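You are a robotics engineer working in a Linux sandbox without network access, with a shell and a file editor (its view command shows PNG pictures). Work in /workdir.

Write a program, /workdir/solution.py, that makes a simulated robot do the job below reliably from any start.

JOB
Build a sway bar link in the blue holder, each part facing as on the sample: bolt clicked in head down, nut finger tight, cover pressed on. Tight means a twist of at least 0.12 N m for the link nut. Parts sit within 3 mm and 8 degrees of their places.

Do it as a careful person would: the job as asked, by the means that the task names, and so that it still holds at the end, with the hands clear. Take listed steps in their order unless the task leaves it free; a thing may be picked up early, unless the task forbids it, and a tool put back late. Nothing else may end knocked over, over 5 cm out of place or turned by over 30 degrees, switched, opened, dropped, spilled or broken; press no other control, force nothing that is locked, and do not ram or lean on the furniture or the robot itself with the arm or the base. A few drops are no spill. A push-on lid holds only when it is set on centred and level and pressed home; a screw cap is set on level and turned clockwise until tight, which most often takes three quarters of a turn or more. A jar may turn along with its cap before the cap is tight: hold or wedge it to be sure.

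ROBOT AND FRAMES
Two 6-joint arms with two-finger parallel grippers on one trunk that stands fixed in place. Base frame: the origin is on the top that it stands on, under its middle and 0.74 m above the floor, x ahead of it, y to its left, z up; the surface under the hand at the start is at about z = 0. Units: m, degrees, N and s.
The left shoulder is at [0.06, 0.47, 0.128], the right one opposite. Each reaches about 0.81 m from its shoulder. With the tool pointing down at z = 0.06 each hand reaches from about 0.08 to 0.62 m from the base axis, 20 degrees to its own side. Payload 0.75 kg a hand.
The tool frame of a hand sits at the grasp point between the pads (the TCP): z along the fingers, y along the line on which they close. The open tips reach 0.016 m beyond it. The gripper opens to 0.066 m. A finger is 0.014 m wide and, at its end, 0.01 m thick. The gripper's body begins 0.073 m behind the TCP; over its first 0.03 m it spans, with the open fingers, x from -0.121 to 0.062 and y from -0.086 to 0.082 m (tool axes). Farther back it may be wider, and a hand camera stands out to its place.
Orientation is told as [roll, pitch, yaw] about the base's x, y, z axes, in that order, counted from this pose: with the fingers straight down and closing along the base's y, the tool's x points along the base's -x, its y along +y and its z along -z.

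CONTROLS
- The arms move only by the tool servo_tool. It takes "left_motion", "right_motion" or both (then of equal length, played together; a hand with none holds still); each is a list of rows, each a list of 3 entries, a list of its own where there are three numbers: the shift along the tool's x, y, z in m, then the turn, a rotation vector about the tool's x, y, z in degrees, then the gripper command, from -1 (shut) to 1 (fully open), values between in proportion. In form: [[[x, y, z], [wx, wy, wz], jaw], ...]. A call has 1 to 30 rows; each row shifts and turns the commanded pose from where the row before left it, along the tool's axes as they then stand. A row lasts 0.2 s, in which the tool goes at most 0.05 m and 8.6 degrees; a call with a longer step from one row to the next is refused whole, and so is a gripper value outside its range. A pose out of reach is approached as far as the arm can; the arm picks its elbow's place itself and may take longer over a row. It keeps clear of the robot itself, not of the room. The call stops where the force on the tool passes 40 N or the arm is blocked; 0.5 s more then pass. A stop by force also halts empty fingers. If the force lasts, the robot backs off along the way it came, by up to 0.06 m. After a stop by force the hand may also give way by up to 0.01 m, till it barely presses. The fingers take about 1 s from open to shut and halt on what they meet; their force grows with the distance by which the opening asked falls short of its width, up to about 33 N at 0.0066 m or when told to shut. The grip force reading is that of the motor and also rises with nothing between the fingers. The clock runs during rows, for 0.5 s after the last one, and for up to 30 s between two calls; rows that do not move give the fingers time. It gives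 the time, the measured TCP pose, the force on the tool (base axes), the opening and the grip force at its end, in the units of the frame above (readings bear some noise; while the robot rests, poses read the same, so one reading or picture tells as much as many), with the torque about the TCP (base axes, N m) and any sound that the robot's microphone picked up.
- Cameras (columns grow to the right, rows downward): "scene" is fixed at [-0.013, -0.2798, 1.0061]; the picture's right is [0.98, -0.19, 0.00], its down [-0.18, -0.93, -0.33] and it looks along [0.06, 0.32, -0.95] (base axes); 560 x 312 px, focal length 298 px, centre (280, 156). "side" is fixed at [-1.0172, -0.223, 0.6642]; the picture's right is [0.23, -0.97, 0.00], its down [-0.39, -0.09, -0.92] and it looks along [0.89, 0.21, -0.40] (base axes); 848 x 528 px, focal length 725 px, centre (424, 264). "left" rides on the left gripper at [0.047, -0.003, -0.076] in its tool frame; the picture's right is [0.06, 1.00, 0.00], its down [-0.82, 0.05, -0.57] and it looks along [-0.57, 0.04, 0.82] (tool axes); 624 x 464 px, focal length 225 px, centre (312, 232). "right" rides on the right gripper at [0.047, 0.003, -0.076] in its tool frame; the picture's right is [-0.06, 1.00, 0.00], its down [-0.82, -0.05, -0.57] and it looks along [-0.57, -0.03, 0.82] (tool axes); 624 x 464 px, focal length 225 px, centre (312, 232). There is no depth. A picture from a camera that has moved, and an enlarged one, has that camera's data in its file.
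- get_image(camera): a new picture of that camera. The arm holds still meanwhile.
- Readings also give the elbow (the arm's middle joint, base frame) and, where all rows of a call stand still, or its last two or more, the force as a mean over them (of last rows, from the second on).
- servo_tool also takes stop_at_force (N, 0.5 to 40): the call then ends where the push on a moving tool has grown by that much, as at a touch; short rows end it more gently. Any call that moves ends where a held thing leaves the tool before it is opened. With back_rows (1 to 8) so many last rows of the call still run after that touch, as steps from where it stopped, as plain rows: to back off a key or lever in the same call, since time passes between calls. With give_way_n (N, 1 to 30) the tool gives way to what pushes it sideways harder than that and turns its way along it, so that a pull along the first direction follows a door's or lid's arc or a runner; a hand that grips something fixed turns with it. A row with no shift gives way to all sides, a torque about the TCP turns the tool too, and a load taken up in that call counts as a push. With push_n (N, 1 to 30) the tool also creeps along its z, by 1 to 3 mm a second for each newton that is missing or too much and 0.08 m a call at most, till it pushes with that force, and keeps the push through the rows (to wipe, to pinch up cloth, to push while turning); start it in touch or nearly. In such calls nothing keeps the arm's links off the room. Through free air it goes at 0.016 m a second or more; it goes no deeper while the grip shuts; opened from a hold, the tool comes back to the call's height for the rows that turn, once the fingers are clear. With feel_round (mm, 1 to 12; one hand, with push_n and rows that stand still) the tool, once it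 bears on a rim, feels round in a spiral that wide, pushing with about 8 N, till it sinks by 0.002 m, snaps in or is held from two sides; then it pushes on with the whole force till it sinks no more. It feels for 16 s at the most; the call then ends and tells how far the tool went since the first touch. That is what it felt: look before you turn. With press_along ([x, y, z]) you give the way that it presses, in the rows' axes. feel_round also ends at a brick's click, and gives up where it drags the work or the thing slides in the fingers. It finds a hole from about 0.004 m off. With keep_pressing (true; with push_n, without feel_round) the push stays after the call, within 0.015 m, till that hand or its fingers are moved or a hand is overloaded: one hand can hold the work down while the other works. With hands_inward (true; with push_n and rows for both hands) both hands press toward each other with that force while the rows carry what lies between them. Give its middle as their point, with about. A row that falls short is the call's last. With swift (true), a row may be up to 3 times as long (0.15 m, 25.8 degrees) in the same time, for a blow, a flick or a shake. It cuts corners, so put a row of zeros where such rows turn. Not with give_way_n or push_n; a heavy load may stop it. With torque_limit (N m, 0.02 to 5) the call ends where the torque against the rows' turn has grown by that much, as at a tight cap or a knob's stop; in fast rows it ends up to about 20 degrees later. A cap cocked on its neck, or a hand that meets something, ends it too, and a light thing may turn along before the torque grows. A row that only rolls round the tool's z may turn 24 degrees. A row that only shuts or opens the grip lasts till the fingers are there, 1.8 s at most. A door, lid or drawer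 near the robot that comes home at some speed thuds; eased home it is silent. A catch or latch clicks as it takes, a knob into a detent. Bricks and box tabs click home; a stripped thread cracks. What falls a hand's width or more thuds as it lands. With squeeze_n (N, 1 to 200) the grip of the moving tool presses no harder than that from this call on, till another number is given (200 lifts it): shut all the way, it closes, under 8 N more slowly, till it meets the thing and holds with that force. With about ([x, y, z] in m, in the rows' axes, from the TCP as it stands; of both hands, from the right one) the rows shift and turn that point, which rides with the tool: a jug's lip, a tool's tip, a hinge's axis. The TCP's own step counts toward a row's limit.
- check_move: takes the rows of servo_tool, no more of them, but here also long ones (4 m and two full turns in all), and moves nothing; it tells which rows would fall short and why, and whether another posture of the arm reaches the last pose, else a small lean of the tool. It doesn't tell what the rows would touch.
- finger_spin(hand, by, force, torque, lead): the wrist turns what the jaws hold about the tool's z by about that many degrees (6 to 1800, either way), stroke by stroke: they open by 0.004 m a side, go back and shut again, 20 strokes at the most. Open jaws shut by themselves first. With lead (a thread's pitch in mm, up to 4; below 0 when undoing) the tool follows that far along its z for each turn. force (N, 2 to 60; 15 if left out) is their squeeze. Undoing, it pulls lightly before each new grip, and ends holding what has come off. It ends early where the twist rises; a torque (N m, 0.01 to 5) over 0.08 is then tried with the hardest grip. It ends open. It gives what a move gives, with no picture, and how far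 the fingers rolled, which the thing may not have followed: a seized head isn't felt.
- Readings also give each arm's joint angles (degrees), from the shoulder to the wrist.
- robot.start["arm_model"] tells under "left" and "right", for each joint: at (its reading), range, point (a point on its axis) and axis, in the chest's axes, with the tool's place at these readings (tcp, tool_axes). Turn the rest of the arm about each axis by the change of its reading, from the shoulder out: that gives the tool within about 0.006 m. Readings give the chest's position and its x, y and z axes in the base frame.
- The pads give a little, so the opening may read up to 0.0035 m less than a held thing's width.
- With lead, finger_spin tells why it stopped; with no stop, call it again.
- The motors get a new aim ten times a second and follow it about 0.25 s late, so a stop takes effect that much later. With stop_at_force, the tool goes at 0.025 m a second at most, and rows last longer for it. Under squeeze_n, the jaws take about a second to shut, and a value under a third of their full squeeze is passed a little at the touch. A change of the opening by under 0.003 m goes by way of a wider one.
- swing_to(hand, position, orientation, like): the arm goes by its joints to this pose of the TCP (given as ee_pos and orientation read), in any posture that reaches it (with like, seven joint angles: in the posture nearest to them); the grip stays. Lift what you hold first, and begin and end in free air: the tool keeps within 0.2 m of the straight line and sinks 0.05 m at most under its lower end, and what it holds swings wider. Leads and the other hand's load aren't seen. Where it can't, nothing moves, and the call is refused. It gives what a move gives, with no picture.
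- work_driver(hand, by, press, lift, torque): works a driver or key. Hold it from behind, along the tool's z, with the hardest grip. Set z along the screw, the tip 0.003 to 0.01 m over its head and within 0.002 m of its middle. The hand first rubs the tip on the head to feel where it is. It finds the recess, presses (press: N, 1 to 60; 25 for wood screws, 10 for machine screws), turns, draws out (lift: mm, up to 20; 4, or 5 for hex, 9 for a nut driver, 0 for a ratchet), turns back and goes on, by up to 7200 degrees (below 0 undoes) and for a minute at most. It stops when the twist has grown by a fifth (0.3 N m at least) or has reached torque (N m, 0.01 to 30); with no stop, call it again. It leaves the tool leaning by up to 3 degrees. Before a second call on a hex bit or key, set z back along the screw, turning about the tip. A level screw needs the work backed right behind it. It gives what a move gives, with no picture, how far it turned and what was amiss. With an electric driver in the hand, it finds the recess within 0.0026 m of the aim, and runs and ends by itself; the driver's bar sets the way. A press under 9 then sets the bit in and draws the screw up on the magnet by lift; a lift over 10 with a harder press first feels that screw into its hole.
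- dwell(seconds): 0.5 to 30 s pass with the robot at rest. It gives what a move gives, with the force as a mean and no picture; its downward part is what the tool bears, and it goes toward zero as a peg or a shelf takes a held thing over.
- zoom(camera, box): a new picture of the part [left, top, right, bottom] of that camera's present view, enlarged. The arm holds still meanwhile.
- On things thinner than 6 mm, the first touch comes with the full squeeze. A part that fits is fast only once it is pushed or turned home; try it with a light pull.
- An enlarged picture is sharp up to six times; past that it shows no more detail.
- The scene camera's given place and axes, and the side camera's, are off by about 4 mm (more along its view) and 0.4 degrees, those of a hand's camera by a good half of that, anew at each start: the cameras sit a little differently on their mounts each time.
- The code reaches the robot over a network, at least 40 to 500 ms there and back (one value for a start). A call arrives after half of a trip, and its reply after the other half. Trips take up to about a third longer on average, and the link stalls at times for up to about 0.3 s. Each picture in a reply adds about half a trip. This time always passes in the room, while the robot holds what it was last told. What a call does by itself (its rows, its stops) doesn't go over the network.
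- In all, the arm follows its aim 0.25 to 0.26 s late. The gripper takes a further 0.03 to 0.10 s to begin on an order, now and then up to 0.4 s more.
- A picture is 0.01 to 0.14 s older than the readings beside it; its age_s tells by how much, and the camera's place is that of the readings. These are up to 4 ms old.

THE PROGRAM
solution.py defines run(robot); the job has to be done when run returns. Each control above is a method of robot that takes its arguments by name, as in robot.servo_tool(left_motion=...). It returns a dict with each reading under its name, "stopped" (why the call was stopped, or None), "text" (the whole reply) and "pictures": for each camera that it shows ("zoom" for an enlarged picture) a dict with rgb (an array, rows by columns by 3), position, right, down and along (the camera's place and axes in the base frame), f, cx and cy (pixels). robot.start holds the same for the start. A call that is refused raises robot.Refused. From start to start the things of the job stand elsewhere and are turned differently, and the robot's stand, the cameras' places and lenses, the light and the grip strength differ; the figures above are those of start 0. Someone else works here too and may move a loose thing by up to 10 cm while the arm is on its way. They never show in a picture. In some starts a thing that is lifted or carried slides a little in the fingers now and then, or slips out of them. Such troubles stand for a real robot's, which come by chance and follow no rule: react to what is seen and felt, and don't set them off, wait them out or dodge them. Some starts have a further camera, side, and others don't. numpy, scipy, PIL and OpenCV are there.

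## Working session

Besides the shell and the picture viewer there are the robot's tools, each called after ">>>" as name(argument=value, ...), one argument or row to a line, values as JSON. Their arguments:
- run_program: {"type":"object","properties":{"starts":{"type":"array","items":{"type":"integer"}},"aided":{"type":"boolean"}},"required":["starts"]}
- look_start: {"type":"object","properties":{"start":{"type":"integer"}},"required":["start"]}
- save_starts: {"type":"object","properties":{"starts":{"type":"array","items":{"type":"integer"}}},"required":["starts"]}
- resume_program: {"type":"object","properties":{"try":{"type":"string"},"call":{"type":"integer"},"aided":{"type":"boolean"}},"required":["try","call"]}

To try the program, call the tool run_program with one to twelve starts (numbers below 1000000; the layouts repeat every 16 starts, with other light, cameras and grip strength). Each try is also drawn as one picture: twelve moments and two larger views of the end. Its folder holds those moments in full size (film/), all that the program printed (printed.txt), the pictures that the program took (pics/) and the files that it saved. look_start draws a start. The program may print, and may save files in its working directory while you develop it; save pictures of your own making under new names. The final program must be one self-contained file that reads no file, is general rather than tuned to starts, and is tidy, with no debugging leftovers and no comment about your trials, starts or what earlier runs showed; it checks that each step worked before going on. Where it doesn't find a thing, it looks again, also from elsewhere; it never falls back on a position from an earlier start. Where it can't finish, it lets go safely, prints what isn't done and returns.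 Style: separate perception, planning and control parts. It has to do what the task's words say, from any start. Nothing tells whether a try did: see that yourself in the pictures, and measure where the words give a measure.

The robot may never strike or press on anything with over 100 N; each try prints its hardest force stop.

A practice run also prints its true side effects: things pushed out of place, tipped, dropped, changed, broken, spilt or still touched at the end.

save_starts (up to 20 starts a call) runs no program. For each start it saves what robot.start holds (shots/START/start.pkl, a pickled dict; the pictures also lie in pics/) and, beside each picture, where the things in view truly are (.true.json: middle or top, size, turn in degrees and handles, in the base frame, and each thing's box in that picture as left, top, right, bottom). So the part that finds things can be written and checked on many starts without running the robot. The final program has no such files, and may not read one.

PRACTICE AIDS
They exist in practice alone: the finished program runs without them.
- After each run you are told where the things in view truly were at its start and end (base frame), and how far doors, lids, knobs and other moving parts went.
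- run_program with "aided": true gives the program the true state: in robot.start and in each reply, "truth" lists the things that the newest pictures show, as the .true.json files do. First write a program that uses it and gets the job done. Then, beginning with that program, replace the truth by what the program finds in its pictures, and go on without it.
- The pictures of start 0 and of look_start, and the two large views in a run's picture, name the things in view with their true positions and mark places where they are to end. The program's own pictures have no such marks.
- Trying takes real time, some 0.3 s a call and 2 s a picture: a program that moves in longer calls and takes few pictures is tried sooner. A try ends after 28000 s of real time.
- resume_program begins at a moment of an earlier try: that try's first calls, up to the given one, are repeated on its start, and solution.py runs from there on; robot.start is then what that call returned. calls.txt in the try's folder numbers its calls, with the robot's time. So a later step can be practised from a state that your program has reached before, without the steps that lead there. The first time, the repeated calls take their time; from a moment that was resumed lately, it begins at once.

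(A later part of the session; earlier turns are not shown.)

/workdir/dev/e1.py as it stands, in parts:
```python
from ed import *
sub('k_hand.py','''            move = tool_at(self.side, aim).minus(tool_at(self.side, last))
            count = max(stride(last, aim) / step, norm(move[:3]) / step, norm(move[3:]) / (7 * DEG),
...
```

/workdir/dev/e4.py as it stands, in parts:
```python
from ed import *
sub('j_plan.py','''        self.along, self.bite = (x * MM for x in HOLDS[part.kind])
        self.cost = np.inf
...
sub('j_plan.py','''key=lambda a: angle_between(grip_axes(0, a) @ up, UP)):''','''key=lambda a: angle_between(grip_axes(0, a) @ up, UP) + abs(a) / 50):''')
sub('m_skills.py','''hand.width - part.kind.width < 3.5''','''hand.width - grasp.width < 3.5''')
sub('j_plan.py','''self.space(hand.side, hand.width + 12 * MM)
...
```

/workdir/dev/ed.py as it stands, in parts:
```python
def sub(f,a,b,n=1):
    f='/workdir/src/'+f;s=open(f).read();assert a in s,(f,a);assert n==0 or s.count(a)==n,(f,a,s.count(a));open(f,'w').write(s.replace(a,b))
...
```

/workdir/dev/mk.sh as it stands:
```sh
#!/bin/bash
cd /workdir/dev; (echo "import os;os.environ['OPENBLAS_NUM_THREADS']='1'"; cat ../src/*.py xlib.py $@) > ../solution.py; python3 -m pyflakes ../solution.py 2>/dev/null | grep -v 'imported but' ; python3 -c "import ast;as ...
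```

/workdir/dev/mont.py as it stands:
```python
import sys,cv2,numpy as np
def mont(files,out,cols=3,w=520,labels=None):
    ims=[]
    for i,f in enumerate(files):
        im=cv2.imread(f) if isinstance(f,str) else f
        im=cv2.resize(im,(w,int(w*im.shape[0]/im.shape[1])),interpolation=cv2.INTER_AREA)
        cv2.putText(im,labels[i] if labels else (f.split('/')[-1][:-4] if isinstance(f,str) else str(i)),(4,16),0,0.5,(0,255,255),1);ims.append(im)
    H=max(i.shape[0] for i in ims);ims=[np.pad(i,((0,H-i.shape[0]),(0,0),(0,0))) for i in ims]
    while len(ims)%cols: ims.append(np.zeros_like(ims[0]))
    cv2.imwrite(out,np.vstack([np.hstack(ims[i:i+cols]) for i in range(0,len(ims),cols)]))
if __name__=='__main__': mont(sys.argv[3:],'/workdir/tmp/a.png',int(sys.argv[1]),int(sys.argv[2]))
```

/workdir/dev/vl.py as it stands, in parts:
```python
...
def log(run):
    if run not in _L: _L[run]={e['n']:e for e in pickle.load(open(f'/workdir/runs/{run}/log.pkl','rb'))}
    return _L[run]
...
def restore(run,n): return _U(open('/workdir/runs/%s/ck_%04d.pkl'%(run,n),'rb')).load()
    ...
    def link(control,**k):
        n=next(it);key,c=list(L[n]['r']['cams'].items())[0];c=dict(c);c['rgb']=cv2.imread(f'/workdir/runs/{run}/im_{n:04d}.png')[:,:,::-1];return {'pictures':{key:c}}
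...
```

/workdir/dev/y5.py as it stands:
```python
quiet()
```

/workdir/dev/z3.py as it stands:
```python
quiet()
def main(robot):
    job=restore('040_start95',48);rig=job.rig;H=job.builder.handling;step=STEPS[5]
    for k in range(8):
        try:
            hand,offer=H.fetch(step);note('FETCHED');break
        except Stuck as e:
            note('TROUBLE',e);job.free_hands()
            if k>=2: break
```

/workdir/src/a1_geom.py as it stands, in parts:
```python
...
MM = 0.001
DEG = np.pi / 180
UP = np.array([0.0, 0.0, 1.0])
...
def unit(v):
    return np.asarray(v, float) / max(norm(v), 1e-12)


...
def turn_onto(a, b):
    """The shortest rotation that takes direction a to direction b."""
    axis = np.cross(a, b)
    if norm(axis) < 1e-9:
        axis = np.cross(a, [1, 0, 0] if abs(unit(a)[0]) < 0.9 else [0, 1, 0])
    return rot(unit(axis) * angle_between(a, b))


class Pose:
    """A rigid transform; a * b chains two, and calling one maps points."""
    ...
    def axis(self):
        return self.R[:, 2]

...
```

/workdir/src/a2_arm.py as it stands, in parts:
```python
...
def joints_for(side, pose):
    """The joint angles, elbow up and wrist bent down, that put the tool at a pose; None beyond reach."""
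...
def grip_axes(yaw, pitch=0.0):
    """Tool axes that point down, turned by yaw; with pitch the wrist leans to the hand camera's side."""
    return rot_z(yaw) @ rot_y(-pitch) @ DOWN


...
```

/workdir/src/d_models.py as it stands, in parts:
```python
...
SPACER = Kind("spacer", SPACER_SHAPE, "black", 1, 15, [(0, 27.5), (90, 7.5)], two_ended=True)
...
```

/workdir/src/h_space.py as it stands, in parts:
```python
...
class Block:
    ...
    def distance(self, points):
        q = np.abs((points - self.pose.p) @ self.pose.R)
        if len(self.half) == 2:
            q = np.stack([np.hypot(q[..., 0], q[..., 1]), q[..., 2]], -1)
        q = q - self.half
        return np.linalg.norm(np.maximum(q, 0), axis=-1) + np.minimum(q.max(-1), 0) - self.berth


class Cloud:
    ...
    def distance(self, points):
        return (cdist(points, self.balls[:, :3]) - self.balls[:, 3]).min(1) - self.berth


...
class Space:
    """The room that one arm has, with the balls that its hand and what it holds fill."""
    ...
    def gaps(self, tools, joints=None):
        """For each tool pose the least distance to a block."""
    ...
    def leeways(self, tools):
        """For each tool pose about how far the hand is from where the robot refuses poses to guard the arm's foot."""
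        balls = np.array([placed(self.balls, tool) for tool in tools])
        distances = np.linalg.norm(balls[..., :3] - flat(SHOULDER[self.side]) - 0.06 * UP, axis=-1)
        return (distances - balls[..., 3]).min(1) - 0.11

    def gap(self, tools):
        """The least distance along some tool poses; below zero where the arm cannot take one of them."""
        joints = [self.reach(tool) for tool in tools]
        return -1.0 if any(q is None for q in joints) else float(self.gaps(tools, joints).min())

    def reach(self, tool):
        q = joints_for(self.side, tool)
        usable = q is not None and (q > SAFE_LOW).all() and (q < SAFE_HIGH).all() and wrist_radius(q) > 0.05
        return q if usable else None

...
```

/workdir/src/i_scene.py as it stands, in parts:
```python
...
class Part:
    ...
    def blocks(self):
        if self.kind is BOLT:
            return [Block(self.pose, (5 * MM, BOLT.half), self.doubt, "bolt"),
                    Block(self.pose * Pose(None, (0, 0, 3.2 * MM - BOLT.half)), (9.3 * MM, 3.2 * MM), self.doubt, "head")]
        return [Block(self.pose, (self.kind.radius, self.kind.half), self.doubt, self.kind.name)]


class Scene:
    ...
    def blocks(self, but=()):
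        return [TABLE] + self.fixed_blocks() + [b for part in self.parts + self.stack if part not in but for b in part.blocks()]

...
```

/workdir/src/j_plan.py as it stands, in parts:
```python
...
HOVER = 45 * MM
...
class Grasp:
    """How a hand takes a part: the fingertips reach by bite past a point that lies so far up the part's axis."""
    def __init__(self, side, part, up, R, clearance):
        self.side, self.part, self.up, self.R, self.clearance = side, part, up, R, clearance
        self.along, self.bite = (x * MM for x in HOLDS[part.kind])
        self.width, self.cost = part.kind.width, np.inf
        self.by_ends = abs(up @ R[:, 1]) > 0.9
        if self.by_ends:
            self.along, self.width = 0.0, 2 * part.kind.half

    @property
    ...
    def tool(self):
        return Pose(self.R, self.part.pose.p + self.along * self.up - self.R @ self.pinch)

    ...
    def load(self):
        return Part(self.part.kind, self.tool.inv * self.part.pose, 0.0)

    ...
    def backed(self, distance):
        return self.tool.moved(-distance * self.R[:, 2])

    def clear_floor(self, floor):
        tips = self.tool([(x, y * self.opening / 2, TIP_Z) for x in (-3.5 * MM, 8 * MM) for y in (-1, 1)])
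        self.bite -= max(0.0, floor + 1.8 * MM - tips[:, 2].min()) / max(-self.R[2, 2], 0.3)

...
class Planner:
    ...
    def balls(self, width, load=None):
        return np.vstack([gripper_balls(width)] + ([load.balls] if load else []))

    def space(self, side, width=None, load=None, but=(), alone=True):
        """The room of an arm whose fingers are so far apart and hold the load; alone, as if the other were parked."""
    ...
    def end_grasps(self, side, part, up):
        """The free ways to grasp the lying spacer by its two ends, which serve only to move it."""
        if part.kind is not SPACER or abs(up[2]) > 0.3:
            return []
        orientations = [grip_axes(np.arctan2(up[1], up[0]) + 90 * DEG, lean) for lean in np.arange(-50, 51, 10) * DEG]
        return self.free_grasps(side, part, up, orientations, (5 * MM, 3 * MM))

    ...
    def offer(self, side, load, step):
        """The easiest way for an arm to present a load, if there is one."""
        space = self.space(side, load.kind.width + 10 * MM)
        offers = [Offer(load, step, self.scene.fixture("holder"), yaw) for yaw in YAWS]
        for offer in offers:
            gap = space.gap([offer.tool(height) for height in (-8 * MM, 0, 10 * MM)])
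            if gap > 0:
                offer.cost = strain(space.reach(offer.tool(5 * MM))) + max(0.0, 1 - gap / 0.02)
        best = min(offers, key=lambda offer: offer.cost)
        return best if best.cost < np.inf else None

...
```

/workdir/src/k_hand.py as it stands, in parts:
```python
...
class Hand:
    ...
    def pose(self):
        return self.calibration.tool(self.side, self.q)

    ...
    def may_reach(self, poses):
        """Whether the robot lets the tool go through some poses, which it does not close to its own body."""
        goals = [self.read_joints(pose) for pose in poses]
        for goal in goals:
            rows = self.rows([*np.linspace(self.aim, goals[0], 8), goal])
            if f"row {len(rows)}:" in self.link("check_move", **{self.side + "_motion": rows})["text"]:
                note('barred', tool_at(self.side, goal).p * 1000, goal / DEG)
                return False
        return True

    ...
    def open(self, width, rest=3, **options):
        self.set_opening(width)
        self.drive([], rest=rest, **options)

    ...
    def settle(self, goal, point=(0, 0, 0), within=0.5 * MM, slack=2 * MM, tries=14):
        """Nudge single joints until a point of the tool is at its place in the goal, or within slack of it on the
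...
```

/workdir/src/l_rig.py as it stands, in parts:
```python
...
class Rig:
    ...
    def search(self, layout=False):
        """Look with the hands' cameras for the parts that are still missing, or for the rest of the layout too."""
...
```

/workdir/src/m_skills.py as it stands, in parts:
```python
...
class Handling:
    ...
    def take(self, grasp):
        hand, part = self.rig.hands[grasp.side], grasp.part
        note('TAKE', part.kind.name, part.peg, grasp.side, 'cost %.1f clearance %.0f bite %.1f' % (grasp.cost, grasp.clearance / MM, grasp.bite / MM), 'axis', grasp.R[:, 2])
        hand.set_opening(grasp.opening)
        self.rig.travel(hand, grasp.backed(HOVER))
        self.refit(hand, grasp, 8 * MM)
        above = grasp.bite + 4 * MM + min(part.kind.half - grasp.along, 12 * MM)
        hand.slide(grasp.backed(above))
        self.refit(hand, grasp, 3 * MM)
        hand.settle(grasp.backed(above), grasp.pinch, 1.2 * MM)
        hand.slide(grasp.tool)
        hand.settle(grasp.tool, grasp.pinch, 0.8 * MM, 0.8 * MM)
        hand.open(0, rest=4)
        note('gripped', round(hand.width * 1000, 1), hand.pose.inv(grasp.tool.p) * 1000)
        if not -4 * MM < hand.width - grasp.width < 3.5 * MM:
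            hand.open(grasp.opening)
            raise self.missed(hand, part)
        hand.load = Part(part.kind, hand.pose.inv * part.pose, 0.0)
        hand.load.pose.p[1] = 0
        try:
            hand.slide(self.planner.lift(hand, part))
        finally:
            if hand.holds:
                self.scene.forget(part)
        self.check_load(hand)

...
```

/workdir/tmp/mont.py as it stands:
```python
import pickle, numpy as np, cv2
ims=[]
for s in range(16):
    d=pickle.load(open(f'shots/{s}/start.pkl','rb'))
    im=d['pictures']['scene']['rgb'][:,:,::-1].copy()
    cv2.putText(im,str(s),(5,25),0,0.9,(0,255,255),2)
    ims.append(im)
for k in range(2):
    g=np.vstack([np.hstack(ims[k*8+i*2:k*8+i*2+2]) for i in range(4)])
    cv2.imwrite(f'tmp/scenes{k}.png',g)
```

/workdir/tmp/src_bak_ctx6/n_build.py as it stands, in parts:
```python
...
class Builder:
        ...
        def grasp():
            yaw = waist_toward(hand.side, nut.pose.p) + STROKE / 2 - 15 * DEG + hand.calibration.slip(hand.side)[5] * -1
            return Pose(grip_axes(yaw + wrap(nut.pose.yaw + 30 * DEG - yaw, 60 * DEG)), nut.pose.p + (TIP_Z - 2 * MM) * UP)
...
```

```bash
cd /workdir/dev; python3 - <<'E'
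import pickle,numpy as np
np.set_printoptions(precision=3,suppress=True,linewidth=200)
L=pickle.load(open('/workdir/runs/043_start95/log.pkl','rb'))
for e in L:
    if e['n'] in range(53,58) or e['n'] in (61,62,63,64):
        a=e['args'];rows=a.get('left_motion')
        print(e['n'],e['fn'],len(rows) if rows else None, repr(e['r'].get('text'))[:420] if e['fn']=='check_move' else '')
        if e['fn']=='servo_tool':
            print('   ',e['r']['left_ee_pos'],e['r']['left_orientation'],e['r']['left_joint angles'], e['r']['text'][:400])
E
cat /workdir/src/a2_arm.py; cat /workdir/dev/vl.py
```

```text
53 check_move 8 "left hand would fall short: row 5, 6, 7, 8 (row 5: the arm would meet the robot's body; short by 0.012 m and 11.0 degrees; no clear posture reaches the last pose from here)"
54 check_move 8 "left hand would fall short: row 5, 6, 7, 8 (row 5: the arm would meet the robot's body; short by 0.012 m and 11.0 degrees; no clear posture reaches the last pose from here)"
55 check_move 8 "left hand would fall short: row 5, 6, 7, 8 (row 5: the arm would meet the robot's body; short by 0.012 m and 11.0 degrees; no clear posture reaches the last pose from here)"
56 servo_tool 17 
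    [0.0486, 0.3132, 0.0971] [-9.1, 8.0, -164.4] [98.6, -24.9, 0.0, 141.2, -3.6, 75.4, -63.9] clock: 141.0
left_ee_pos: [0.0486, 0.3132, 0.0971]
left_orientation: [-9.1, 8.0, -164.4]
left_force: [-1.5, -0.2, 7.3]
left_wrist_torque: [0.33, -0.13, 0.05]
left_width: 0.0234
left_gripper_force: 0.0
left_joint angles: [98.6, -24.9, 0.0, 141.2, -3.6, 75.4, -63.9]
left_elbow: [0.0717, 0.5432, 0.422]
left hand out of reach, approached as far as the arm can: row 14 (row 14: the arm would meet the ro
57 servo_tool 2 
    [0.0486, 0.3135, 0.0969] [-9.2, 8.0, -164.4] [98.6, -24.9, 0.0, 141.2, -3.6, 75.4, -63.9] clock: 142.2
left_ee_pos: [0.0486, 0.3135, 0.0969]
left_orientation: [-9.2, 8.0, -164.4]
left_force: [-1.3, 0.1, 5.8]
left_mean force: [-1.42, -0.44, 6.23]
left_wrist_torque: [0.28, -0.15, 0.03]
left_width: 0.0234
left_gripper_force: 0.1
left_joint angles: [98.6, -24.9, 0.0, 141.2, -3.6, 75.4, -63.9]
left_elbow: [0.0717, 0.5432, 0.422]
right_ee_pos: [0.2697, -0.4663, 0.2823]
right_orientation: [2.
61 check_move 8 "left hand would fall short: row 4, 5, 6, 7, 8 (row 4: the arm would meet the robot's body; short by 0.014 m and 13.0 degrees; no clear posture reaches the last pose from here)"
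62 check_move 8 "left hand would fall short: row 4, 5, 6, 7, 8 (row 4: the arm would meet the robot's body; short by 0.014 m and 13.0 degrees; no clear posture reaches the last pose from here)"
63 check_move 8 "left hand would fall short: row 4, 5, 6, 7, 8 (row 4: the arm would meet the robot's body; short by 0.014 m and 13.0 degrees; no clear posture reaches the last pose from here)"
64 servo_tool 21 
    [0.0243, 0.3193, 0.099] [6.4, 19.3, -158.8] [124.4, -26.5, 0.0, 143.7, -16.7, 76.0, -29.6] clock: 154.0
left_ee_pos: [0.0243, 0.3193, 0.099]
left_orientation: [6.4, 19.3, -158.8]
left_force: [0.3, -0.2, 6.1]
left_wrist_torque: [0.25, -0.15, 0.15]
left_width: 0.0225
left_gripper_force: 0.1
left_joint angles: [124.4, -26.5, 0.0, 143.7, -16.7, 76.0, -29.6]
left_elbow: [0.105, 0.5396, 0.4221]
left hand out of reach, approached as far as the arm can: row 17 (row 17: the arm would meet the ro


# ======================================================================
# Geometry: the arms' joints
# ======================================================================

SIDES = ("left", "right")
SHOULDER = {"left": np.array([0.06, 0.47, 0.128]), "right": np.array([0.06, -0.47, 0.128])}
HAND_CAMERA = {"left": (0.047, -0.003, -0.076), "right": (0.047, 0.003, -0.076)}
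UPPER_ARM, UPPER_ARM_BEND = np.hypot(0.3, 0.05955), np.arctan2(0.05955, 0.3)
FOREARM, HAND_LENGTH = 0.3, 0.1997
JOINT_LOW = np.array([-175, -104, 2, -175, -105, -175]) * DEG
JOINT_HIGH = np.array([175, 70, 178, 175, 126, 175]) * DEG
FULL_WIDTH = 0.066
DOWN = np.diag([-1.0, 1.0, -1.0])


def elbow_at(side, q):
    return SHOULDER[side] + rot_z(q[0]) @ rot_y(q[1] + UPPER_ARM_BEND)[:, 2] * UPPER_ARM


def wrist_radius(q):
    """How far the wrist is from the waist's axis."""
    return UPPER_ARM * np.sin(q[1] + UPPER_ARM_BEND) + FOREARM * np.sin(q[1] + q[2])


def tool_at(side, q):
    forearm = rot_z(q[0]) @ rot_y(q[1] + q[2])
    R = forearm @ rot_z(q[3]) @ rot_y(q[4]) @ rot_z(q[5])
    return Pose(R, elbow_at(side, q) + forearm[:, 2] * FOREARM + R[:, 2] * HAND_LENGTH)


def joints_for(side, pose):
    """The joint angles, elbow up and wrist bent down, that put the tool at a pose; None beyond reach."""
    wrist = pose.p - pose.axis * HAND_LENGTH - SHOULDER[side]
    waist, out = np.arctan2(wrist[1], wrist[0]), np.hypot(wrist[0], wrist[1])
    cosine = (wrist @ wrist - UPPER_ARM ** 2 - FOREARM ** 2) / (2 * UPPER_ARM * FOREARM)
    if abs(cosine) > 1:
        return None
    bend = np.arccos(cosine)
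    lean = np.arctan2(out, wrist[2]) - np.arctan2(FOREARM * np.sin(bend), UPPER_ARM + FOREARM * cosine)
    M = (rot_z(waist) @ rot_y(lean + bend)).T @ pose.R
    return np.array([waist, lean - UPPER_ARM_BEND, bend + UPPER_ARM_BEND, np.arctan2(M[1, 2], M[0, 2]),
                     np.arccos(np.clip(M[2, 2], -1, 1)), np.arctan2(M[2, 1], -M[2, 0])])


def told_pose(reply, side):
    R = Rotation.from_euler("xyz", reply[side + "_orientation"], degrees=True).as_matrix() @ DOWN
    return Pose(R, reply[side + "_ee_pos"])


def grip_axes(yaw, pitch=0.0):
    """Tool axes that point down, turned by yaw; with pitch the wrist leans to the hand camera's side."""
    return rot_z(yaw) @ rot_y(-pitch) @ DOWN


def joint_slope(side, q, point):
    """How a point of the tool moves for a turn of each joint."""
    here = tool_at(side, q)(point)
    return np.transpose([(tool_at(side, q + step)(point) - here) / 1e-6 for step in np.eye(6) * 1e-6])
import pickle,glob,sys,json,time
import os
for _f in sorted(os.listdir('/workdir/src')):
    if _f.endswith('.py'): exec(compile(open('/workdir/src/'+_f).read(),_f,'exec'))
from mont import mont
np.set_printoptions(precision=2,suppress=True,linewidth=200)
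_L={}
def log(run):
    if run not in _L: _L[run]={e['n']:e for e in pickle.load(open(f'/workdir/runs/{run}/log.pkl','rb'))}
    return _L[run]
def view(run,n):
    c=dict(list(log(run)[n]['r']['cams'].values())[0]);c['rgb']=cv2.imread(f'/workdir/runs/{run}/im_{n:04d}.png')[:,:,::-1]
    return View(c,log(run)[n]['args']['camera'])
def draw(v,items,k=2,crop=True,hiders=()):
    im=cv2.resize(v.rgb[:,:,::-1],None,fx=k,fy=k,interpolation=cv2.INTER_CUBIC);U=[]
    for sh,po in items:
        P,uv,n=visible_edges(v,sh,po,hiders);U.append(uv)
        for u in uv: cv2.circle(im,tuple(int(round((x*k-0.5)*16)) for x in u),14,(0,255,0),-1,cv2.LINE_AA,4)
    if crop and len(np.vstack(U)):
        U=np.vstack(U)*k;c=(U.min(0)+U.max(0))/2;r=max((U.max(0)-U.min(0)).max()*0.58,30)
        im=cv2.getRectSubPix(im,(int(2*r),int(2*r)),tuple(map(float,c)))
    return im
def shapefit(make,x0,obs,free,prior=None,sc=(5,3,2,1.5,1.2,1.2)):
    """obs: list of [view,pose]; make(dict)->Shape"""
    x=dict(x0)
    for s in sc:
        sh=make(x);Js=[];n=len(free);rows=[]
        for i,o in enumerate(obs):
            v,po=o[:2];P,uv,nr=visible_edges(v,sh,po,spacing=3);f,w=find_edges(v,uv,nr,s)
            J=np.zeros((len(P),n+6*len(obs)));J[:,n+6*i:n+6*i+6]=edge_jacobian(v,P,nr,po.p)
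            for j,k in enumerate(free):
                y=dict(x);y[k]+=0.02;P2,uv2,n2=visible_edges(v,make(y),po,spacing=3)
                from scipy.spatial import cKDTree
                d,ix=cKDTree(np.c_[P2,n2*0.002]).query(np.c_[P,nr*0.002])
                dd=((uv2[ix]-uv)*(nr+n2[ix])/2).sum(1)/0.02;dd[d>0.0006]=0;dd[np.abs(dd)>2*v.f/v.pose.inv(po.p)[2]*MM]=0;J[:,j]=dd
            rows.append((J,f,w))
        J,f,w=(np.concatenate(z) for z in zip(*rows));st=np.zeros(J.shape[1])
        pr=np.diag(np.r_[np.ones(n)*3,np.tile([1e3,1e3,1e3,100,100,100],len(obs))])
        for _ in range(8):
            W=w/(1+((f-J@st)/(0.6*s))**2)**2;H=J.T@(J*W[:,None])+pr;st=np.linalg.solve(H,J.T@(W*f))
        for j,k in enumerate(free): x[k]+=st[j]
        for i,o in enumerate(obs): o[1]=o[1].nudged(st[n+6*i:n+6*i+6])
    sd=np.sqrt(np.diag(np.linalg.inv(H)))[:n]
    print({k:(round(float(x[k]),2),round(float(s),2)) for k,s in zip(free,sd)},'score',np.mean(w*np.exp(-0.5*(f-J@st)**2)))
    return x
def heat(v,po,rmax,z0,z1,st=0.1,rmin=3):
    a=np.linspace(0,2*np.pi,90,endpoint=False);rs=np.arange(rmin,rmax,st);zs=np.arange(z0,z1,st)
    b=cv2.GaussianBlur(v.tone,(0,0),0.8);gx,gy=(cv2.Sobel(b,cv2.CV_32F,*d)/8 for d in ((1,0),(0,1)));g=np.sqrt((gx**2+gy**2).sum(2));g=(g/(g+0.3)).astype(np.float32)
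    H=[]
    for z in zs:
        P=np.stack([rs[:,None]*np.cos(a),rs[:,None]*np.sin(a),np.full((len(rs),len(a)),z)],-1)*MM
        uv=(v.pixels(po(P))-0.5).astype(np.float32);H.append(cv2.remap(g,uv[...,0],uv[...,1],cv2.INTER_LINEAR).mean(1))
    H=np.array(H);pk=np.argwhere(H==cv2.dilate(H,np.ones((9,7))));pk=pk[np.argsort(-H[pk[:,0],pk[:,1]])][:10]
    return H,[(round(float(rs[j]),2),round(float(zs[i]),2),round(float(H[i,j]),2)) for i,j in pk]
def pv(run,n):
    c=json.load(open(f'/workdir/runs/{run}/pics/{n}.json'));c['rgb']=cv2.imread(f'/workdir/runs/{run}/pics/{n}.png')[:,:,::-1];return View(c)
def truth(s):
    T={}
    for f in glob.glob(f'/workdir/shots/{s%16}/pics/*.true.json'):
        for t in json.load(open(f))['things']: T[(t['name'],tuple(t['centre']))]=t
    return list(T.values())

def start(s): return pickle.load(open(f'/workdir/shots/{s}/start.pkl','rb'))
def tboards(s):
    o={}
    for t in truth(s):
        if t['name']=='bolt board': o['bolt board']=Pose(rot_z(t['yaw']*DEG),t['centre'][:2]+[0])
        if t['name']=='link nut':
            R=rot_z((t['yaw']+180)*DEG);o['nut board']=Pose(R,flat(t['centre'])-R@np.array([-0.03,0.065,0]))
    return o
def mosaic(run):
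    c=pickle.load(open(f'/workdir/runs/{run}/mosaic.pkl','rb'));c['rgb']=cv2.imread(f'/workdir/runs/{run}/mosaic.png')[:,:,::-1];v=View(c,'scene');v.blind=v.rgb.max(2)==0;return v
def note(*a): print(*a)
_src=open('/workdir/dev/xlib.py').read()
exec(_src[_src.index('def _named'):_src.index('def checkpoint')]);LOG=None
def restore(run,n): return _U(open('/workdir/runs/%s/ck_%04d.pkl'%(run,n),'rb')).load()
def first_ck(run): return restore(run,int(sorted(glob.glob(f'/workdir/runs/{run}/ck_*'))[0][-8:-4]))
def remosaic(run,rig,n0=None,points=None,detail=0.75*MM):
    L=log(run)
    if n0 is None: n0=min(n for n,e in L.items() if e['fn']=='get_image')
    it=iter(range(n0,9999));cam=L[n0]['args']['camera']
    def link(control,**k):
        n=next(it);key,c=list(L[n]['r']['cams'].items())[0];c=dict(c);c['rgb']=cv2.imread(f'/workdir/runs/{run}/im_{n:04d}.png')[:,:,::-1];return {'pictures':{key:c}}
    rig.eyes.link=link
    if cam in SIDES: rig.hands[cam].width=0.066
    keep=rig.calibration.mounts['scene'].value.copy()
    if cam=='scene' and n0<15: rig.calibration.mounts['scene'].value[:]=0
    v=rig.eyes.mosaic(cam,WORK_AREA if points is None else points,detail);rig.calibration.mounts['scene'].value[:]=keep
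    return rig.calibration.adopt(v)
def mos(s):
    c=pickle.load(open(f'/workdir/tmp/mos/{s}.pkl','rb'));R,p=c['told']
    v=View(dict(rgb=c['rgb'],f=c['f'],cx=c['c'][0],cy=c['c'][1],position=p,right=R[:,0],down=R[:,1],along=R[:,2]),'scene');v.blind=c['blind'].copy();return v
def allmos(): return sorted(int(x[:-4]) for x in os.listdir('/workdir/tmp/mos'))
def fresh_scene(): return Scene(Calibration(start(0)))
```

```bash
cd /workdir/dev; python3 - <<'E'
from ed import *
sub('k_hand.py','''            if f"row {len(rows)}:" in self.link("check_move", **{self.side + "_motion": rows})["text"]:
''','''            if re.search(rf"\\b{len(rows)} \\(", self.link("check_move", **{self.side + "_motion": rows})["text"]):
''')
E
cat ed.py | head -20; grep -n "may_reach" -A10 ../src/k_hand.py | head -14
python3 - <<'E'
import os;os.chdir('/workdir/dev')
from vl import *
job=restore('040_start95',48);rig=job.rig;P=rig.planner;S=rig.scene
sp=[p for p in S.parts if p.kind is SPACER][0]
sp.pose=Pose(turn_onto(sp.pose.axis,unit(np.array([-1,0.07,0.])))@sp.pose.R,np.array([47.5,341.4,6.7])*MM)
for up in (sp.pose.axis,-sp.pose.axis):
    for g in P.end_grasps('left',sp,up):
        s=P.space('left',g.opening,but=[sp])
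        print('END',g.R[:,2],g.R[:,0],round(g.cost,1),g.clearance,round(g.bite*1000,1),s.reach(g.tool)/DEG,s.leeways([g.tool,g.backed(HOVER)])*1000)
for b in S.blocks([sp]):
    d=b.distance(sp.balls[:,:3]).min()
    if d<0.06: print(b.name,round(d*1000,1),b.pose.p*1000,getattr(b,'half',None))
E
```

```text
def sub(f,a,b,n=1):
    f='/workdir/src/'+f;s=open(f).read();assert a in s,(f,a);assert n==0 or s.count(a)==n,(f,a,s.count(a));open(f,'w').write(s.replace(a,b))
def redef(f,start,new,end=None):
    """replace from the line starting with `start` up to the next def/class at the same or lower indent"""
    import re
    f='/workdir/src/'+f;s=open(f).read();assert s.count(start)==1,(f,start,s.count(start));i=s.index(start);ind=len(start)-len(start.lstrip())
    m=re.search(r'\n\n+(?= {0,%d}\S)'%ind,s[i:]);j=i+m.start()+1 if m else len(s)
    open(f,'w').write(s[:i]+new.lstrip('\n')+s[j:])
104:    def may_reach(self, poses):
105-        """Whether the robot lets the tool go through some poses, which it does not close to its own body."""
106-        goals = [self.read_joints(pose) for pose in poses]
107-        for goal in goals:
108-            rows = self.rows([*np.linspace(self.aim, goals[0], 8), goal])
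109-            if re.search(rf"\b{len(rows)} \(", self.link("check_move", **{self.side + "_motion": rows})["text"]):
110-                note('barred', tool_at(self.side, goal).p * 1000, goal / DEG)
111-                return False
112-        return True
113-
114-    def drive(self, aims, step=0.04, rest=0, **options):
table 3.5 [   0.    0. -500.] [2.  2.  0.5]
turret 60.0 [ 60. 470.  80.] [0.06 0.08]
arm foot 21.0 [ 60. 470.  10.] [0.1  0.01]
bolt board 11.2 [183.09 289.2    0.  ] [0.07 0.1  0.01]
peg 46.1 [120.38 323.74  13.  ] [0.01 0.01]
washer 34.5 [120.38 323.74  17.6 ] [0.02 0.  ]
```

>>> look_start(
  start=95,
)

```text
clock: 0.0
left_ee_pos: [0.3097, 0.3696, 0.2501]
left_orientation: [0.1, 0.5, -0.1]
left_force: [-0.1, -0.4, -0.5]
left_wrist_torque: [0.02, 0.02, 0.0]
left_width: 0.0662
left_gripper_force: 0.0
left_joint angles: [21.8, -16.6, 0.0, 103.3, 0.1, 93.9, 21.7]
left_elbow: [0.0351, 0.4805, 0.4313]
right_ee_pos: [0.3526, -0.0373, 0.2173]
right_orientation: [-0.6, 0.4, 0.0]
right_force: [-0.1, -0.9, -0.7]
right_wrist_torque: [0.01, 0.01, 0.04]
right_width: 0.0664
right_gripper_force: 0.1
right_joint angles: [55.9, 41.7, 0.0, 27.9, 0.0, 111.2, 55.9]
right_elbow: [0.198, -0.2685, 0.3092]
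chest position: [-0.0, 0.0, 0.1281]
chest axes: [[1.0, -0.0002, 0.0], [0.0002, 1.0, 0.0], [0.0, 0.0, 1.0]]
pictures: runs/044_start95/pics/000_scene.png, runs/044_start95/pics/000_right.png, runs/044_start95/pics/000_left.png, runs/044_start95/pics/000_side.png
```

View /workdir/runs/044_start95/pics/000_scene.png

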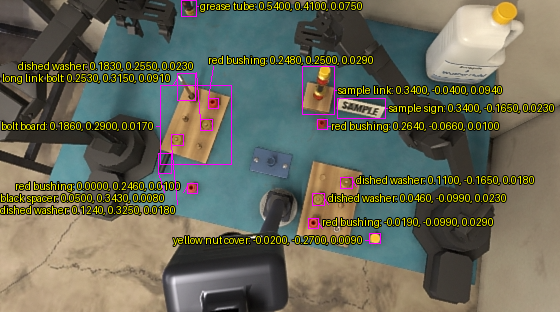

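```bash
cd /workdir/dev; python3 - <<'E'
from vl import *
job=restore('040_start95',48);rig=job.rig;P=rig.planner;S=rig.scene
sp=[p for p in S.parts if p.kind is SPACER][0]
sp.pose=Pose(turn_onto(sp.pose.axis,unit(np.array([-1,0.07,0.])))@sp.pose.R,np.array([47.5,341.4,6.7])*MM)
print(SPACER.half,SPACER.radius,SPACER.width)
for up in (sp.pose.axis,-sp.pose.axis):
  for lean in range(-50,51,10):
    R=grip_axes(np.arctan2(up[1], up[0]) + 90 * DEG, lean*DEG)
    g=Grasp('left',sp,up,R,2*MM);g.clear_floor(0)
    s=P.space('left',g.opening,but=[sp]);q=joints_for('left',g.tool)
    res=[]
    for b in s.blocks:
        gg=Space('left',[b],s.balls).gaps([g.tool,g.backed(0.02),g.backed(HOVER)]).min()
        if gg<0.005: res.append((b.name,round(gg*1000,1)))
    print(lean,g.R[:,2],g.R[:,0],round(g.opening*1000,1),round(g.bite*1000,1),q/DEG,s.reach(g.tool) is not None,s.leeways([g.tool,g.backed(HOVER)])*1000,res)
E
```

```text
0.0275 0.00797893259350313 0.015
-50 [ 0.05  0.76 -0.64] [0.04 0.64 0.77] 59.0 1.1 [-94.68  15.97 132.78  -0.52  81.25  -0.36] True [26.72 52.69] [('table', np.float64(-18.8)), ('bolt board', np.float64(-2.8))]
-40 [ 0.04  0.64 -0.77] [0.05 0.76 0.64] 59.0 1.8 [-94.75   7.69 137.91  -0.5   74.4   -0.44] True [26.17 45.71] [('table', np.float64(2.0)), ('bolt board', np.float64(-2.0))]
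-30 [ 0.03  0.5  -0.87] [0.06 0.86 0.5 ] 59.0 2.5 [-94.84  -0.85 143.31  -0.45  67.53  -0.55] True [22.48 38.4 ] [('table', np.float64(2.0)), ('bolt board', np.float64(-1.5))]
-20 [ 0.02  0.34 -0.94] [0.07 0.94 0.34] 59.0 3.2 [-94.98  -9.67 148.96  -0.38  60.71  -0.73] True [ 4.45 30.92] [('table', np.float64(1.9)), ('bolt board', np.float64(-0.7))]
-10 [ 0.01  0.17 -0.98] [0.07 0.98 0.17] 59.0 4.0 [-95.19 -18.84 154.8   -0.26  54.04  -1.02] True [-14.2   17.28] [('table', np.float64(1.7)), ('bolt board', np.float64(-0.3))]
0 [ 0.  0. -1.] [0.07 1.   0.  ] 59.0 4.9 [-95.53 -28.48 160.77   0.    47.7   -1.52] True [-33.12  -5.75] [('table', np.float64(1.5)), ('turret', np.float64(1.2)), ('bolt board', np.float64(-0.3))]
10 [-0.01 -0.17 -0.98] [ 0.07  0.98 -0.17] 59.0 3.9 [-96.12 -39.51 166.63   0.54  42.89  -2.48] True [-51.17 -28.28] [('table', np.float64(1.7)), ('turret', np.float64(-22.3)), ('bolt board', np.float64(-0.3))]
20 [-0.02 -0.34 -0.94] [ 0.07  0.94 -0.34] 59.0 3.0 [-97.44 -52.45 172.49   1.83  40.01  -4.63] True [-68.73 -51.61] [('table', np.float64(1.8)), ('turret', np.float64(-43.8)), ('bolt board', np.float64(-0.5))]
30 [-0.03 -0.5  -0.87] [ 0.06  0.86 -0.5 ] 59.0 2.2 [-102.35  -69.62  178.1     6.23   41.96  -11.88] False [-83.94 -75.36] [('table', np.float64(1.9)), ('turret', np.float64(-62.7)), ('arm foot', np.float64(4.4)), ('arm box', np.float64(3.3)), ('bolt board', np.float64(-1.2))]
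40 [-0.04 -0.64 -0.77] [ 0.05  0.76 -0.64] 59.0 1.4 [ 110.85  -79.07  182.69   17.03  112.73 -153.71] False [-92.   -98.51] [('table', np.float64(1.9)), ('turret', np.float64(-75.5)), ('arm foot', np.float64(-0.1)), ('arm box', np.float64(-9.7)), ('bolt board', np.float64(-1.9))]
50 [-0.05 -0.76 -0.64] [ 0.04  0.64 -0.77] 59.0 0.5 [  91.69  -27.52  183.75    4.55   73.68 -177.61] False [ -94.95 -110.39] [('table', np.float64(1.9)), ('turret', np.float64(-82.1)), ('arm foot', np.float64(-5.1)), ('arm box', np.float64(-23.2)), ('bolt board', np.float64(-1.9))]
-50 [-0.05 -0.76 -0.64] [-0.04 -0.64  0.77] 59.0 1.1 [ 91.37 -21.83 183.67   4.44  68.1    1.8 ] False [-124.59  -91.52] [('table', np.float64(-18.8)), ('turret', np.float64(-85.6)), ('arm foot', np.float64(-33.2)), ('arm box', np.float64(-26.6)), ('bolt board', np.float64(-2.8))]
-40 [-0.04 -0.64 -0.77] [-0.05 -0.76  0.64] 59.0 1.8 [104.67 -74.8  183.12  12.63 109.71  18.83] False [-119.16  -85.29] [('table', np.float64(2.0)), ('turret', np.float64(-81.8)), ('arm foot', np.float64(-12.7)), ('arm box', np.float64(-13.3)), ('bolt board', np.float64(-1.9))]
-30 [-0.03 -0.5  -0.87] [-0.06 -0.86  0.5 ] 59.0 2.5 [-103.68  -71.68  178.71    7.01   43.54  166.51] False [-121.65  -83.81] [('table', np.float64(2.0)), ('turret', np.float64(-86.1)), ('arm foot', np.float64(2.4)), ('arm box', np.float64(-0.5)), ('bolt board', np.float64(-1.5))]
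-20 [-0.02 -0.34 -0.94] [-0.07 -0.94  0.34] 59.0 3.2 [-97.68 -53.9  173.14   1.92  40.81 175.09] False [-113.88  -69.48] [('table', np.float64(1.9)), ('turret', np.float64(-87.7)), ('bolt board', np.float64(-0.7))]
-10 [-0.01 -0.17 -0.98] [-0.07 -0.98  0.17] 59.0 4.0 [-96.22 -40.73 167.28   0.56  43.45 177.42] False [-91.37 -48.84] [('table', np.float64(1.7)), ('turret', np.float64(-78.8)), ('bolt board', np.float64(-0.3))]
0 [ 0.  0. -1.] [-0.07 -1.    0.  ] 59.0 4.9 [-95.58 -29.58 161.42   0.    48.17 178.43] False [-67.86 -25.94] [('table', np.float64(1.5)), ('turret', np.float64(-60.6)), ('bolt board', np.float64(-0.3))]
10 [ 0.01  0.17 -0.98] [-0.07 -0.98 -0.17] 59.0 3.9 [-95.22 -19.89 155.41  -0.26  54.47 178.95] False [-42.9   -0.66] [('table', np.float64(1.7)), ('turret', np.float64(-39.3)), ('bolt board', np.float64(-0.3))]
20 [ 0.02  0.34 -0.94] [-0.07 -0.94 -0.34] 59.0 3.0 [-95.   -10.68 149.54  -0.39  61.13 179.25] False [-18.57  24.29] [('table', np.float64(1.8)), ('turret', np.float64(-15.3)), ('bolt board', np.float64(-0.5))]
30 [ 0.03  0.5  -0.87] [-0.06 -0.86 -0.5 ] 59.0 2.2 [-94.86  -1.82 143.85  -0.46  67.96 179.43] False [ 4.92 39.14] [('table', np.float64(1.9)), ('bolt board', np.float64(-1.2))]
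40 [ 0.04  0.64 -0.77] [-0.05 -0.76 -0.64] 59.0 1.4 [-94.76   6.76 138.39  -0.5   74.85 179.55] False [26.88 46.51] [('table', np.float64(1.9)), ('bolt board', np.float64(-1.9))]
50 [ 0.05  0.76 -0.64] [-0.04 -0.64 -0.77] 59.0 0.5 [-94.69  15.08 133.19  -0.53  81.73 179.64] False [27.6  53.59] [('table', np.float64(1.9)), ('bolt board', np.float64(-2.0))]
```

```bash
cd /workdir/dev; python3 - <<'E'
from ed import *
sub('j_plan.py','''        self.width, self.cost = part.kind.width, np.inf
        self.by_ends = abs(up @ R[:, 1]) > 0.9
        if self.by_ends:
            self.along, self.width = 0.0, 2 * part.kind.half
''','''        self.by_ends, self.cost = abs(up @ R[:, 1]) > 0.9, np.inf
        self.width = 2 * part.kind.half if self.by_ends else part.kind.width
        self.hold = (self.bite + 1 * MM) * UP if self.by_ends else self.along * up
''')
sub('j_plan.py','self.part.pose.p + self.along * self.up - self.R @ self.pinch','self.part.pose.p + self.hold - self.R @ self.pinch')
sub('j_plan.py','(5 * MM, 3 * MM))','(5 * MM, 3 * MM, 2 * MM))')
E
python3 - <<'E'
from vl import *
job=restore('040_start95',48);rig=job.rig;P=rig.planner;S=rig.scene
sp=[p for p in S.parts if p.kind is SPACER][0]
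sp.pose=Pose(turn_onto(sp.pose.axis,unit(np.array([-1,0.07,0.])))@sp.pose.R,np.array([47.5,341.4,6.7])*MM)
for up in (sp.pose.axis,-sp.pose.axis):
    for g in P.end_grasps('left',sp,up):
        s=P.space('left',g.opening,but=[sp])
        print('END',g.R[:,2],g.R[:,0],round(g.cost,1),g.clearance*1000,round(g.bite*1000,1),s.reach(g.tool)/DEG,s.leeways([g.tool,g.backed(HOVER)])*1000,s.gap([g.tool])*1000)
E
./mk.sh z3.py
```

```text
END [ 0.03  0.5  -0.87] [0.06 0.86 0.5 ] 1.2 2.0 8.0 [-94.85  -2.12 143.63  -0.46  68.49  -0.57] [21.32 35.38] 0.7766920768383802
END [ 0.04  0.64 -0.77] [0.05 0.76 0.64] 1.3 2.0 8.0 [-94.76   6.34 138.59  -0.5   75.07  -0.45] [21.01 41.41] 0.36189692519051403
END [ 0.02  0.34 -0.94] [0.07 0.94 0.34] 3.6 3.0 8.0 [-94.99 -10.91 148.93  -0.38  61.98  -0.75] [ 4.93 29.22] 0.03263174851552168
END [ 0.02  0.34 -0.94] [0.07 0.94 0.34] 3.7 2.0 8.0 [-94.99 -10.91 148.93  -0.38  61.98  -0.75] [ 4.93 29.02] 1.0169870280542272
END [ 0.01  0.17 -0.98] [0.07 0.98 0.17] 6.5 3.0 8.0 [-95.2  -20.12 154.44  -0.25  55.68  -1.03] [-12.46  20.18] 0.2470234655880068
END [ 0.01  0.17 -0.98] [0.07 0.98 0.17] 6.7 2.0 8.0 [-95.2  -20.12 154.44  -0.25  55.68  -1.03] [-12.46  20.18] 1.1560726528453837
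END [ 0.  0. -1.] [0.07 1.   0.  ] 12.1 3.0 8.0 [-95.53 -29.9  160.1    0.    49.8   -1.52] [-30.31  -1.38] 0.7190404504068956
END [ 0.  0. -1.] [0.07 1.   0.  ] 12.2 2.0 8.0 [-95.53 -29.9  160.1    0.    49.8   -1.52] [-30.31  -1.38] 1.2348625441279681
```

>>> resume_program(
  try="040_start95",
  call=48,
)

```text
start 95: the program ran to its end; ended at 190 s after 45 calls; force stops 1, the hardest at 41 N; side effects: link spacer is still touched; picture: runs/045_start95/film.png
truly, at the start (base frame, m): dished washer middle [0.183, 0.255, 0.023], turned -94.0 degrees; red bushing middle [0.0, 0.246, 0.01], turned 46.0 degrees; red bushing middle [-0.019, -0.099, 0.029], turned -91.0 degrees; dished washer middle [0.11, -0.165, 0.018], turned -91.0 degrees; black spacer middle [0.05, 0.343, 0.008], turned 85.0 degrees; dished washer middle [0.046, -0.099, 0.023], turned -91.0 degrees; red bushing middle [0.264, -0.066, 0.01], turned -160.0 degrees; red bushing middle [0.248, 0.25, 0.029], turned -94.0 degrees; dished washer middle [0.124, 0.325, 0.018], turned -94.0 degrees; long link bolt middle [0.253, 0.315, 0.091], turned -94.0 degrees; link nut middle [-0.02, -0.164, 0.023], turned -91.0 degrees; yellow nut cover middle [-0.02, -0.27, 0.009], turned 90.0 degrees; sample link middle [0.34, -0.04, 0.094], turned -90.0 degrees; sample sign middle [0.34, -0.165, 0.023], turned -90.0 degrees; bolt board middle [0.186, 0.29, 0.017], turned -94.0 degrees; grease tube middle [0.54, 0.41, 0.075], turned -96.0 degrees
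truly, at the end (base frame, m): dished washer middle [0.183, 0.256, 0.023], turned -94.0 degrees; red bushing middle [0.0, 0.246, 0.01], turned 46.0 degrees; red bushing middle [-0.019, -0.099, 0.029], turned -91.0 degrees; dished washer middle [0.11, -0.165, 0.018], turned -91.0 degrees; black spacer middle [0.052, 0.347, 0.039], turned 85.0 degrees; dished washer middle [0.046, -0.099, 0.023], turned -91.0 degrees; red bushing middle [0.264, -0.066, 0.01], turned -160.0 degrees; red bushing middle [0.248, 0.25, 0.029], turned -94.0 degrees; dished washer middle [0.123, 0.325, 0.018], turned -94.0 degrees; long link bolt middle [0.253, 0.315, 0.091], turned -94.0 degrees; link nut middle [-0.02, -0.164, 0.023], turned -91.0 degrees; yellow nut cover middle [-0.02, -0.27, 0.009], turned 90.0 degrees; bolt board middle [0.186, 0.29, 0.017], turned -94.0 degrees; washer fluid jug middle [0.54, -0.42, 0.135], turned -82.0 degrees; sample sign middle [0.34, -0.165, 0.023], turned -90.0 degrees
```

```bash
cd /workdir; cat $(ls -d runs/*_start95 | tail -1)/notes.txt | cut -c1-220 | awk '!/barred/ || ++n<4' ; grep -c barred $(ls -d runs/*_start95 | tail -1)/notes.txt
```

```text
[52] examined spacer [ 46.57 341.34   8.25] [-0.99  0.1  -0.06] -> [ 47.48 341.65   6.66] [-1.    0.07 -0.01] [(0.65, 90), (0.37, 88), (0.33, 88), (0.22, 85), (0.04, 1)]
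[55] TAKE spacer None left cost 1.2 clearance 2 bite 8.0 axis [ 0.04  0.5  -0.87]
[57] refit spacer 0.54 [-0.51 -0.51  1.03 -0.25 -3.11 -0.91] [ 46.96 341.14   7.69]
[59] refit spacer 0.53 [ 0.02 -0.13 -0.23  0.14  1.94  0.48] [ 46.98 341.     7.45]
[60] settled 1 [0.48 0.67 0.77] 0.97 [-0.21  0.07 -0.03]
[65] STOPPED stops so far: 1, the hardest at 41 N | stopped in row 2 (left hand): the force on the tool passed its limit at 41 N (the readings are from after the stop); the commanded pose is now the measured one
[65] TROUBLE the left arm was stopped: stopped in row 2 (left hand): the force on the tool passed its limit at 41 N (the readings are from after the stop); the commanded pose is now the measured one
[69] examined spacer [ 46.98 341.     7.45] [-1.    0.08 -0.03] -> [ 47.34 341.54   6.69] [-1.    0.07 -0.01] [(0.64, 90), (0.37, 88), (0.32, 88), (0.21, 88), (0.04, 2)]
[70] barred [ 23.4  331.33  55.55] [-133.32  -12.32  146.7    21.04   72.88   42.92]
[73] TAKE spacer None left cost 6.5 clearance 3 bite 8.0 axis [ 0.01  0.17 -0.98]
[75] refit spacer 0.56 [-0.38 -0.51  0.56 -0.08 -1.14 -0.03] [ 46.97 341.02   7.25]
[77] refit spacer 0.6 [ 0.16 -0.09  0.19 -0.01 -0.04  0.09] [ 47.13 340.93   7.45]
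[77] settled 0 [-0.45 -0.61 -0.09] 0.74 [-0.04 -0.18  0.14]
[90] settled 12 [-0.39  1.37 -1.45] 0.52 [ 0.3   0.21 -0.54]
[91] gripped 54.4 [ 1.37 -2.91  1.48]
[93] load 0.75 [-1.14 -0.23  1.84  3.23 -0.02  0.47] [ 0.62 -0.23 20.88] [  0.6  -57.25  -2.19]
[93] FETCHED
1
```

```bash
cd /workdir/dev; cat q.py; python3 q.py 045_start95 59 66; python3 q.py 045_start95 77 93
```

```text
from vl import *
import re
def show(run,a,b,side=None):
    L=log(run)
    for n in range(a,b+1):
        if n not in L: continue
        e=L[n];r=e['r'];ar=e['args']
        if e['fn'] in('zoom','get_image'): print(n,e['fn'],ar.get('camera'));continue
        s=side or ('left' if 'left_motion' in ar or ar.get('hand')=='left' else 'right')
        rows=ar.get(s+'_motion',[])
        txt=' | '.join(l for l in r['text'].splitlines() if not re.match(r'(left|right)_|chest|clock|(left|right) joints',l))[:260]
        print(n,e['fn'][:5],s[0],len(rows),'jaw',rows and round(rows[-1][2],2),'t%.1f'%r['clock'],np.array(r[s+'_ee_pos'])*1000,'w%.1f'%(r[s+'_width']*1000),'g',r[s+'_gripper_force'],'F',r[s+'_force'],'T',r[s+'_wrist_torque'][2],'q6',r[s+'_joint angles'][6],r['stopped'] or '',txt if r['stopped'] or 'heard' in txt or 'short' in txt else '')
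if __name__=='__main__': show(sys.argv[1],int(sys.argv[2]),int(sys.argv[3]))
59 zoom left
60 servo l 2 jaw 0.79 t145.6 [ 51.2 319.4  39.2] w59.0 g 0.0 F [0.0, -3.6, -2.9] T -0.1 q6 2.6  
61 servo l 5 jaw 0.79 t147.4 [ 52.1 329.8  22.7] w58.3 g 0.0 F [-2.9, -7.3, 18.3] T -0.07 q6 2.7  
62 servo l 1 jaw 0.79 t148.4 [ 52.1 329.7  22.4] w58.8 g 0.1 F [-3.1, -13.4, 27.0] T -0.16 q6 3.2  
63 servo l 3 jaw 0.79 t149.8 [ 52.  329.6  22.2] w58.8 g 0.0 F [-1.4, 2.1, 31.0] T -0.3 q6 3.6  
64 servo l 2 jaw 0.79 t150.9 [ 52.  329.6  22.2] w58.8 g 0.1 F [-4.7, -1.3, 31.2] T -0.21 q6 3.8  
65 servo l 2 jaw 0.79 t152.4 [ 51.5 329.3  22. ] w59.0 g 0.0 F [-0.9, -0.3, 5.8] T -0.1 q6 4.5 stopped in row 2 (left hand): the force on the tool passed its limit at 41 N (the readings are from after the stop); the commanded pose is now the measured one stops so far: 1, the hardest at 41 N | stopped in row 2 (left hand): the force on the tool passed its limit at 41 N (the readings are from after the stop); the commanded pose is now the measured one
66 servo l 5 jaw 0.79 t154.2 [ 52.1 330.3  41.1] w59.0 g 0.0 F [0.4, 1.5, -8.2] T -0.01 q6 4.4  
77 zoom left
78 servo l 7 jaw 0.85 t170.2 [ 52.1 333.1  23.9] w61.1 g 0.0 F [-0.5, -0.5, 14.5] T 0.09 q6 3.6  
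79 servo l 2 jaw 0.85 t171.3 [ 52.1 333.   23.8] w60.6 g 0.1 F [-1.5, 5.2, 22.3] T 0.04 q6 3.7  
80 servo l 1 jaw 0.85 t172.3 [ 52.1 333.   23.7] w60.5 g 0.1 F [-1.5, 12.2, 24.7] T 0.06 q6 3.8  
81 servo l 1 jaw 0.85 t173.3 [ 52.  332.9  23.7] w60.9 g 0.1 F [1.3, 7.7, 23.4] T -0.01 q6 3.9  
82 servo l 1 jaw 0.85 t174.3 [ 51.9 332.9  23.7] w60.9 g 0.0 F [-0.3, 4.5, 28.1] T 0.07 q6 4.0  
83 servo l 1 jaw 0.85 t175.3 [ 52.  332.8  23.6] w60.8 g 0.1 F [-2.4, 11.0, 29.8] T -0.01 q6 4.0  
84 servo l 1 jaw 0.85 t176.3 [ 51.9 332.6  23.6] w61.0 g 0.0 F [1.7, 8.8, 27.2] T 0.04 q6 4.3  
85 servo l 2 jaw 0.85 t177.5 [ 52.1 332.2  23.9] w61.0 g 0.1 F [0.8, 8.9, 27.9] T 0.06 q6 4.3  
86 servo l 1 jaw 0.85 t178.6 [ 52.  332.   23.8] w61.0 g 0.0 F [1.2, 9.5, 26.9] T 0.05 q6 4.6  
87 servo l 7 jaw 0.85 t180.8 [ 52.  332.3  24. ] w61.1 g 0.1 F [0.7, -6.9, 18.6] T 0.13 q6 4.4  
88 servo l 4 jaw 0.85 t182.3 [ 52.2 333.   23.9] w60.7 g 0.1 F [0.6, 10.8, 32.5] T 0.22 q6 3.5  
89 servo l 1 jaw 0.85 t183.3 [ 52.2 333.   23.9] w60.3 g 0.1 F [-1.5, 4.9, 33.7] T -0.04 q6 3.6  
90 servo l 1 jaw 0.85 t184.3 [ 52.2 333.   23.9] w60.3 g 0.2 F [-0.9, 5.3, 33.9] T -0.01 q6 3.6  
91 servo l 4 jaw -1.0 t186.1 [ 54.6 332.5  23.7] w54.4 g 33.0 F [6.8, 4.9, 26.6] T 0.09 q6 3.6  
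92 servo l 11 jaw -1.0 t189.1 [ 54.  335.6  54.2] w54.4 g 32.6 F [-0.5, 0.1, -10.4] T -0.11 q6 2.7  
93 zoom left
```

```bash
cd /workdir/dev; python3 - <<'E'
from ed import *
sub('j_plan.py','(self.bite + 1 * MM) * UP if','(self.bite + 2.5 * MM) * UP if')
sub('m_skills.py','hand.settle(grasp.tool, grasp.pinch, 0.8 * MM, 0.8 * MM)','hand.settle(grasp.tool, grasp.pinch, 0.8 * MM, (3 if grasp.by_ends else 0.8) * MM)')
sub('j_plan.py','''        """The easiest way for an arm to present a load, if there is one."""
''','''        """The easiest way for an arm to present a load, if there is one."""
        if abs(load.pose.axis[1]) > 0.7:
            return None
''')
E
./mk.sh y5.py; cat rep.sh
```

```text
#!/bin/bash
for d in /workdir/runs/$1_start*; do echo "== $(basename $d): $(tail -1 $d/printed.txt | cut -c1-150) $(grep CHECKPOINT $d/notes.txt | tail -1 | cut -d' ' -f3-)"; grep 'TROUBLE\|Traceback\|Error' $d/notes.txt | cut -c1-150 | sed 's/TROUBLE //' | head -${2:-6}; done
```

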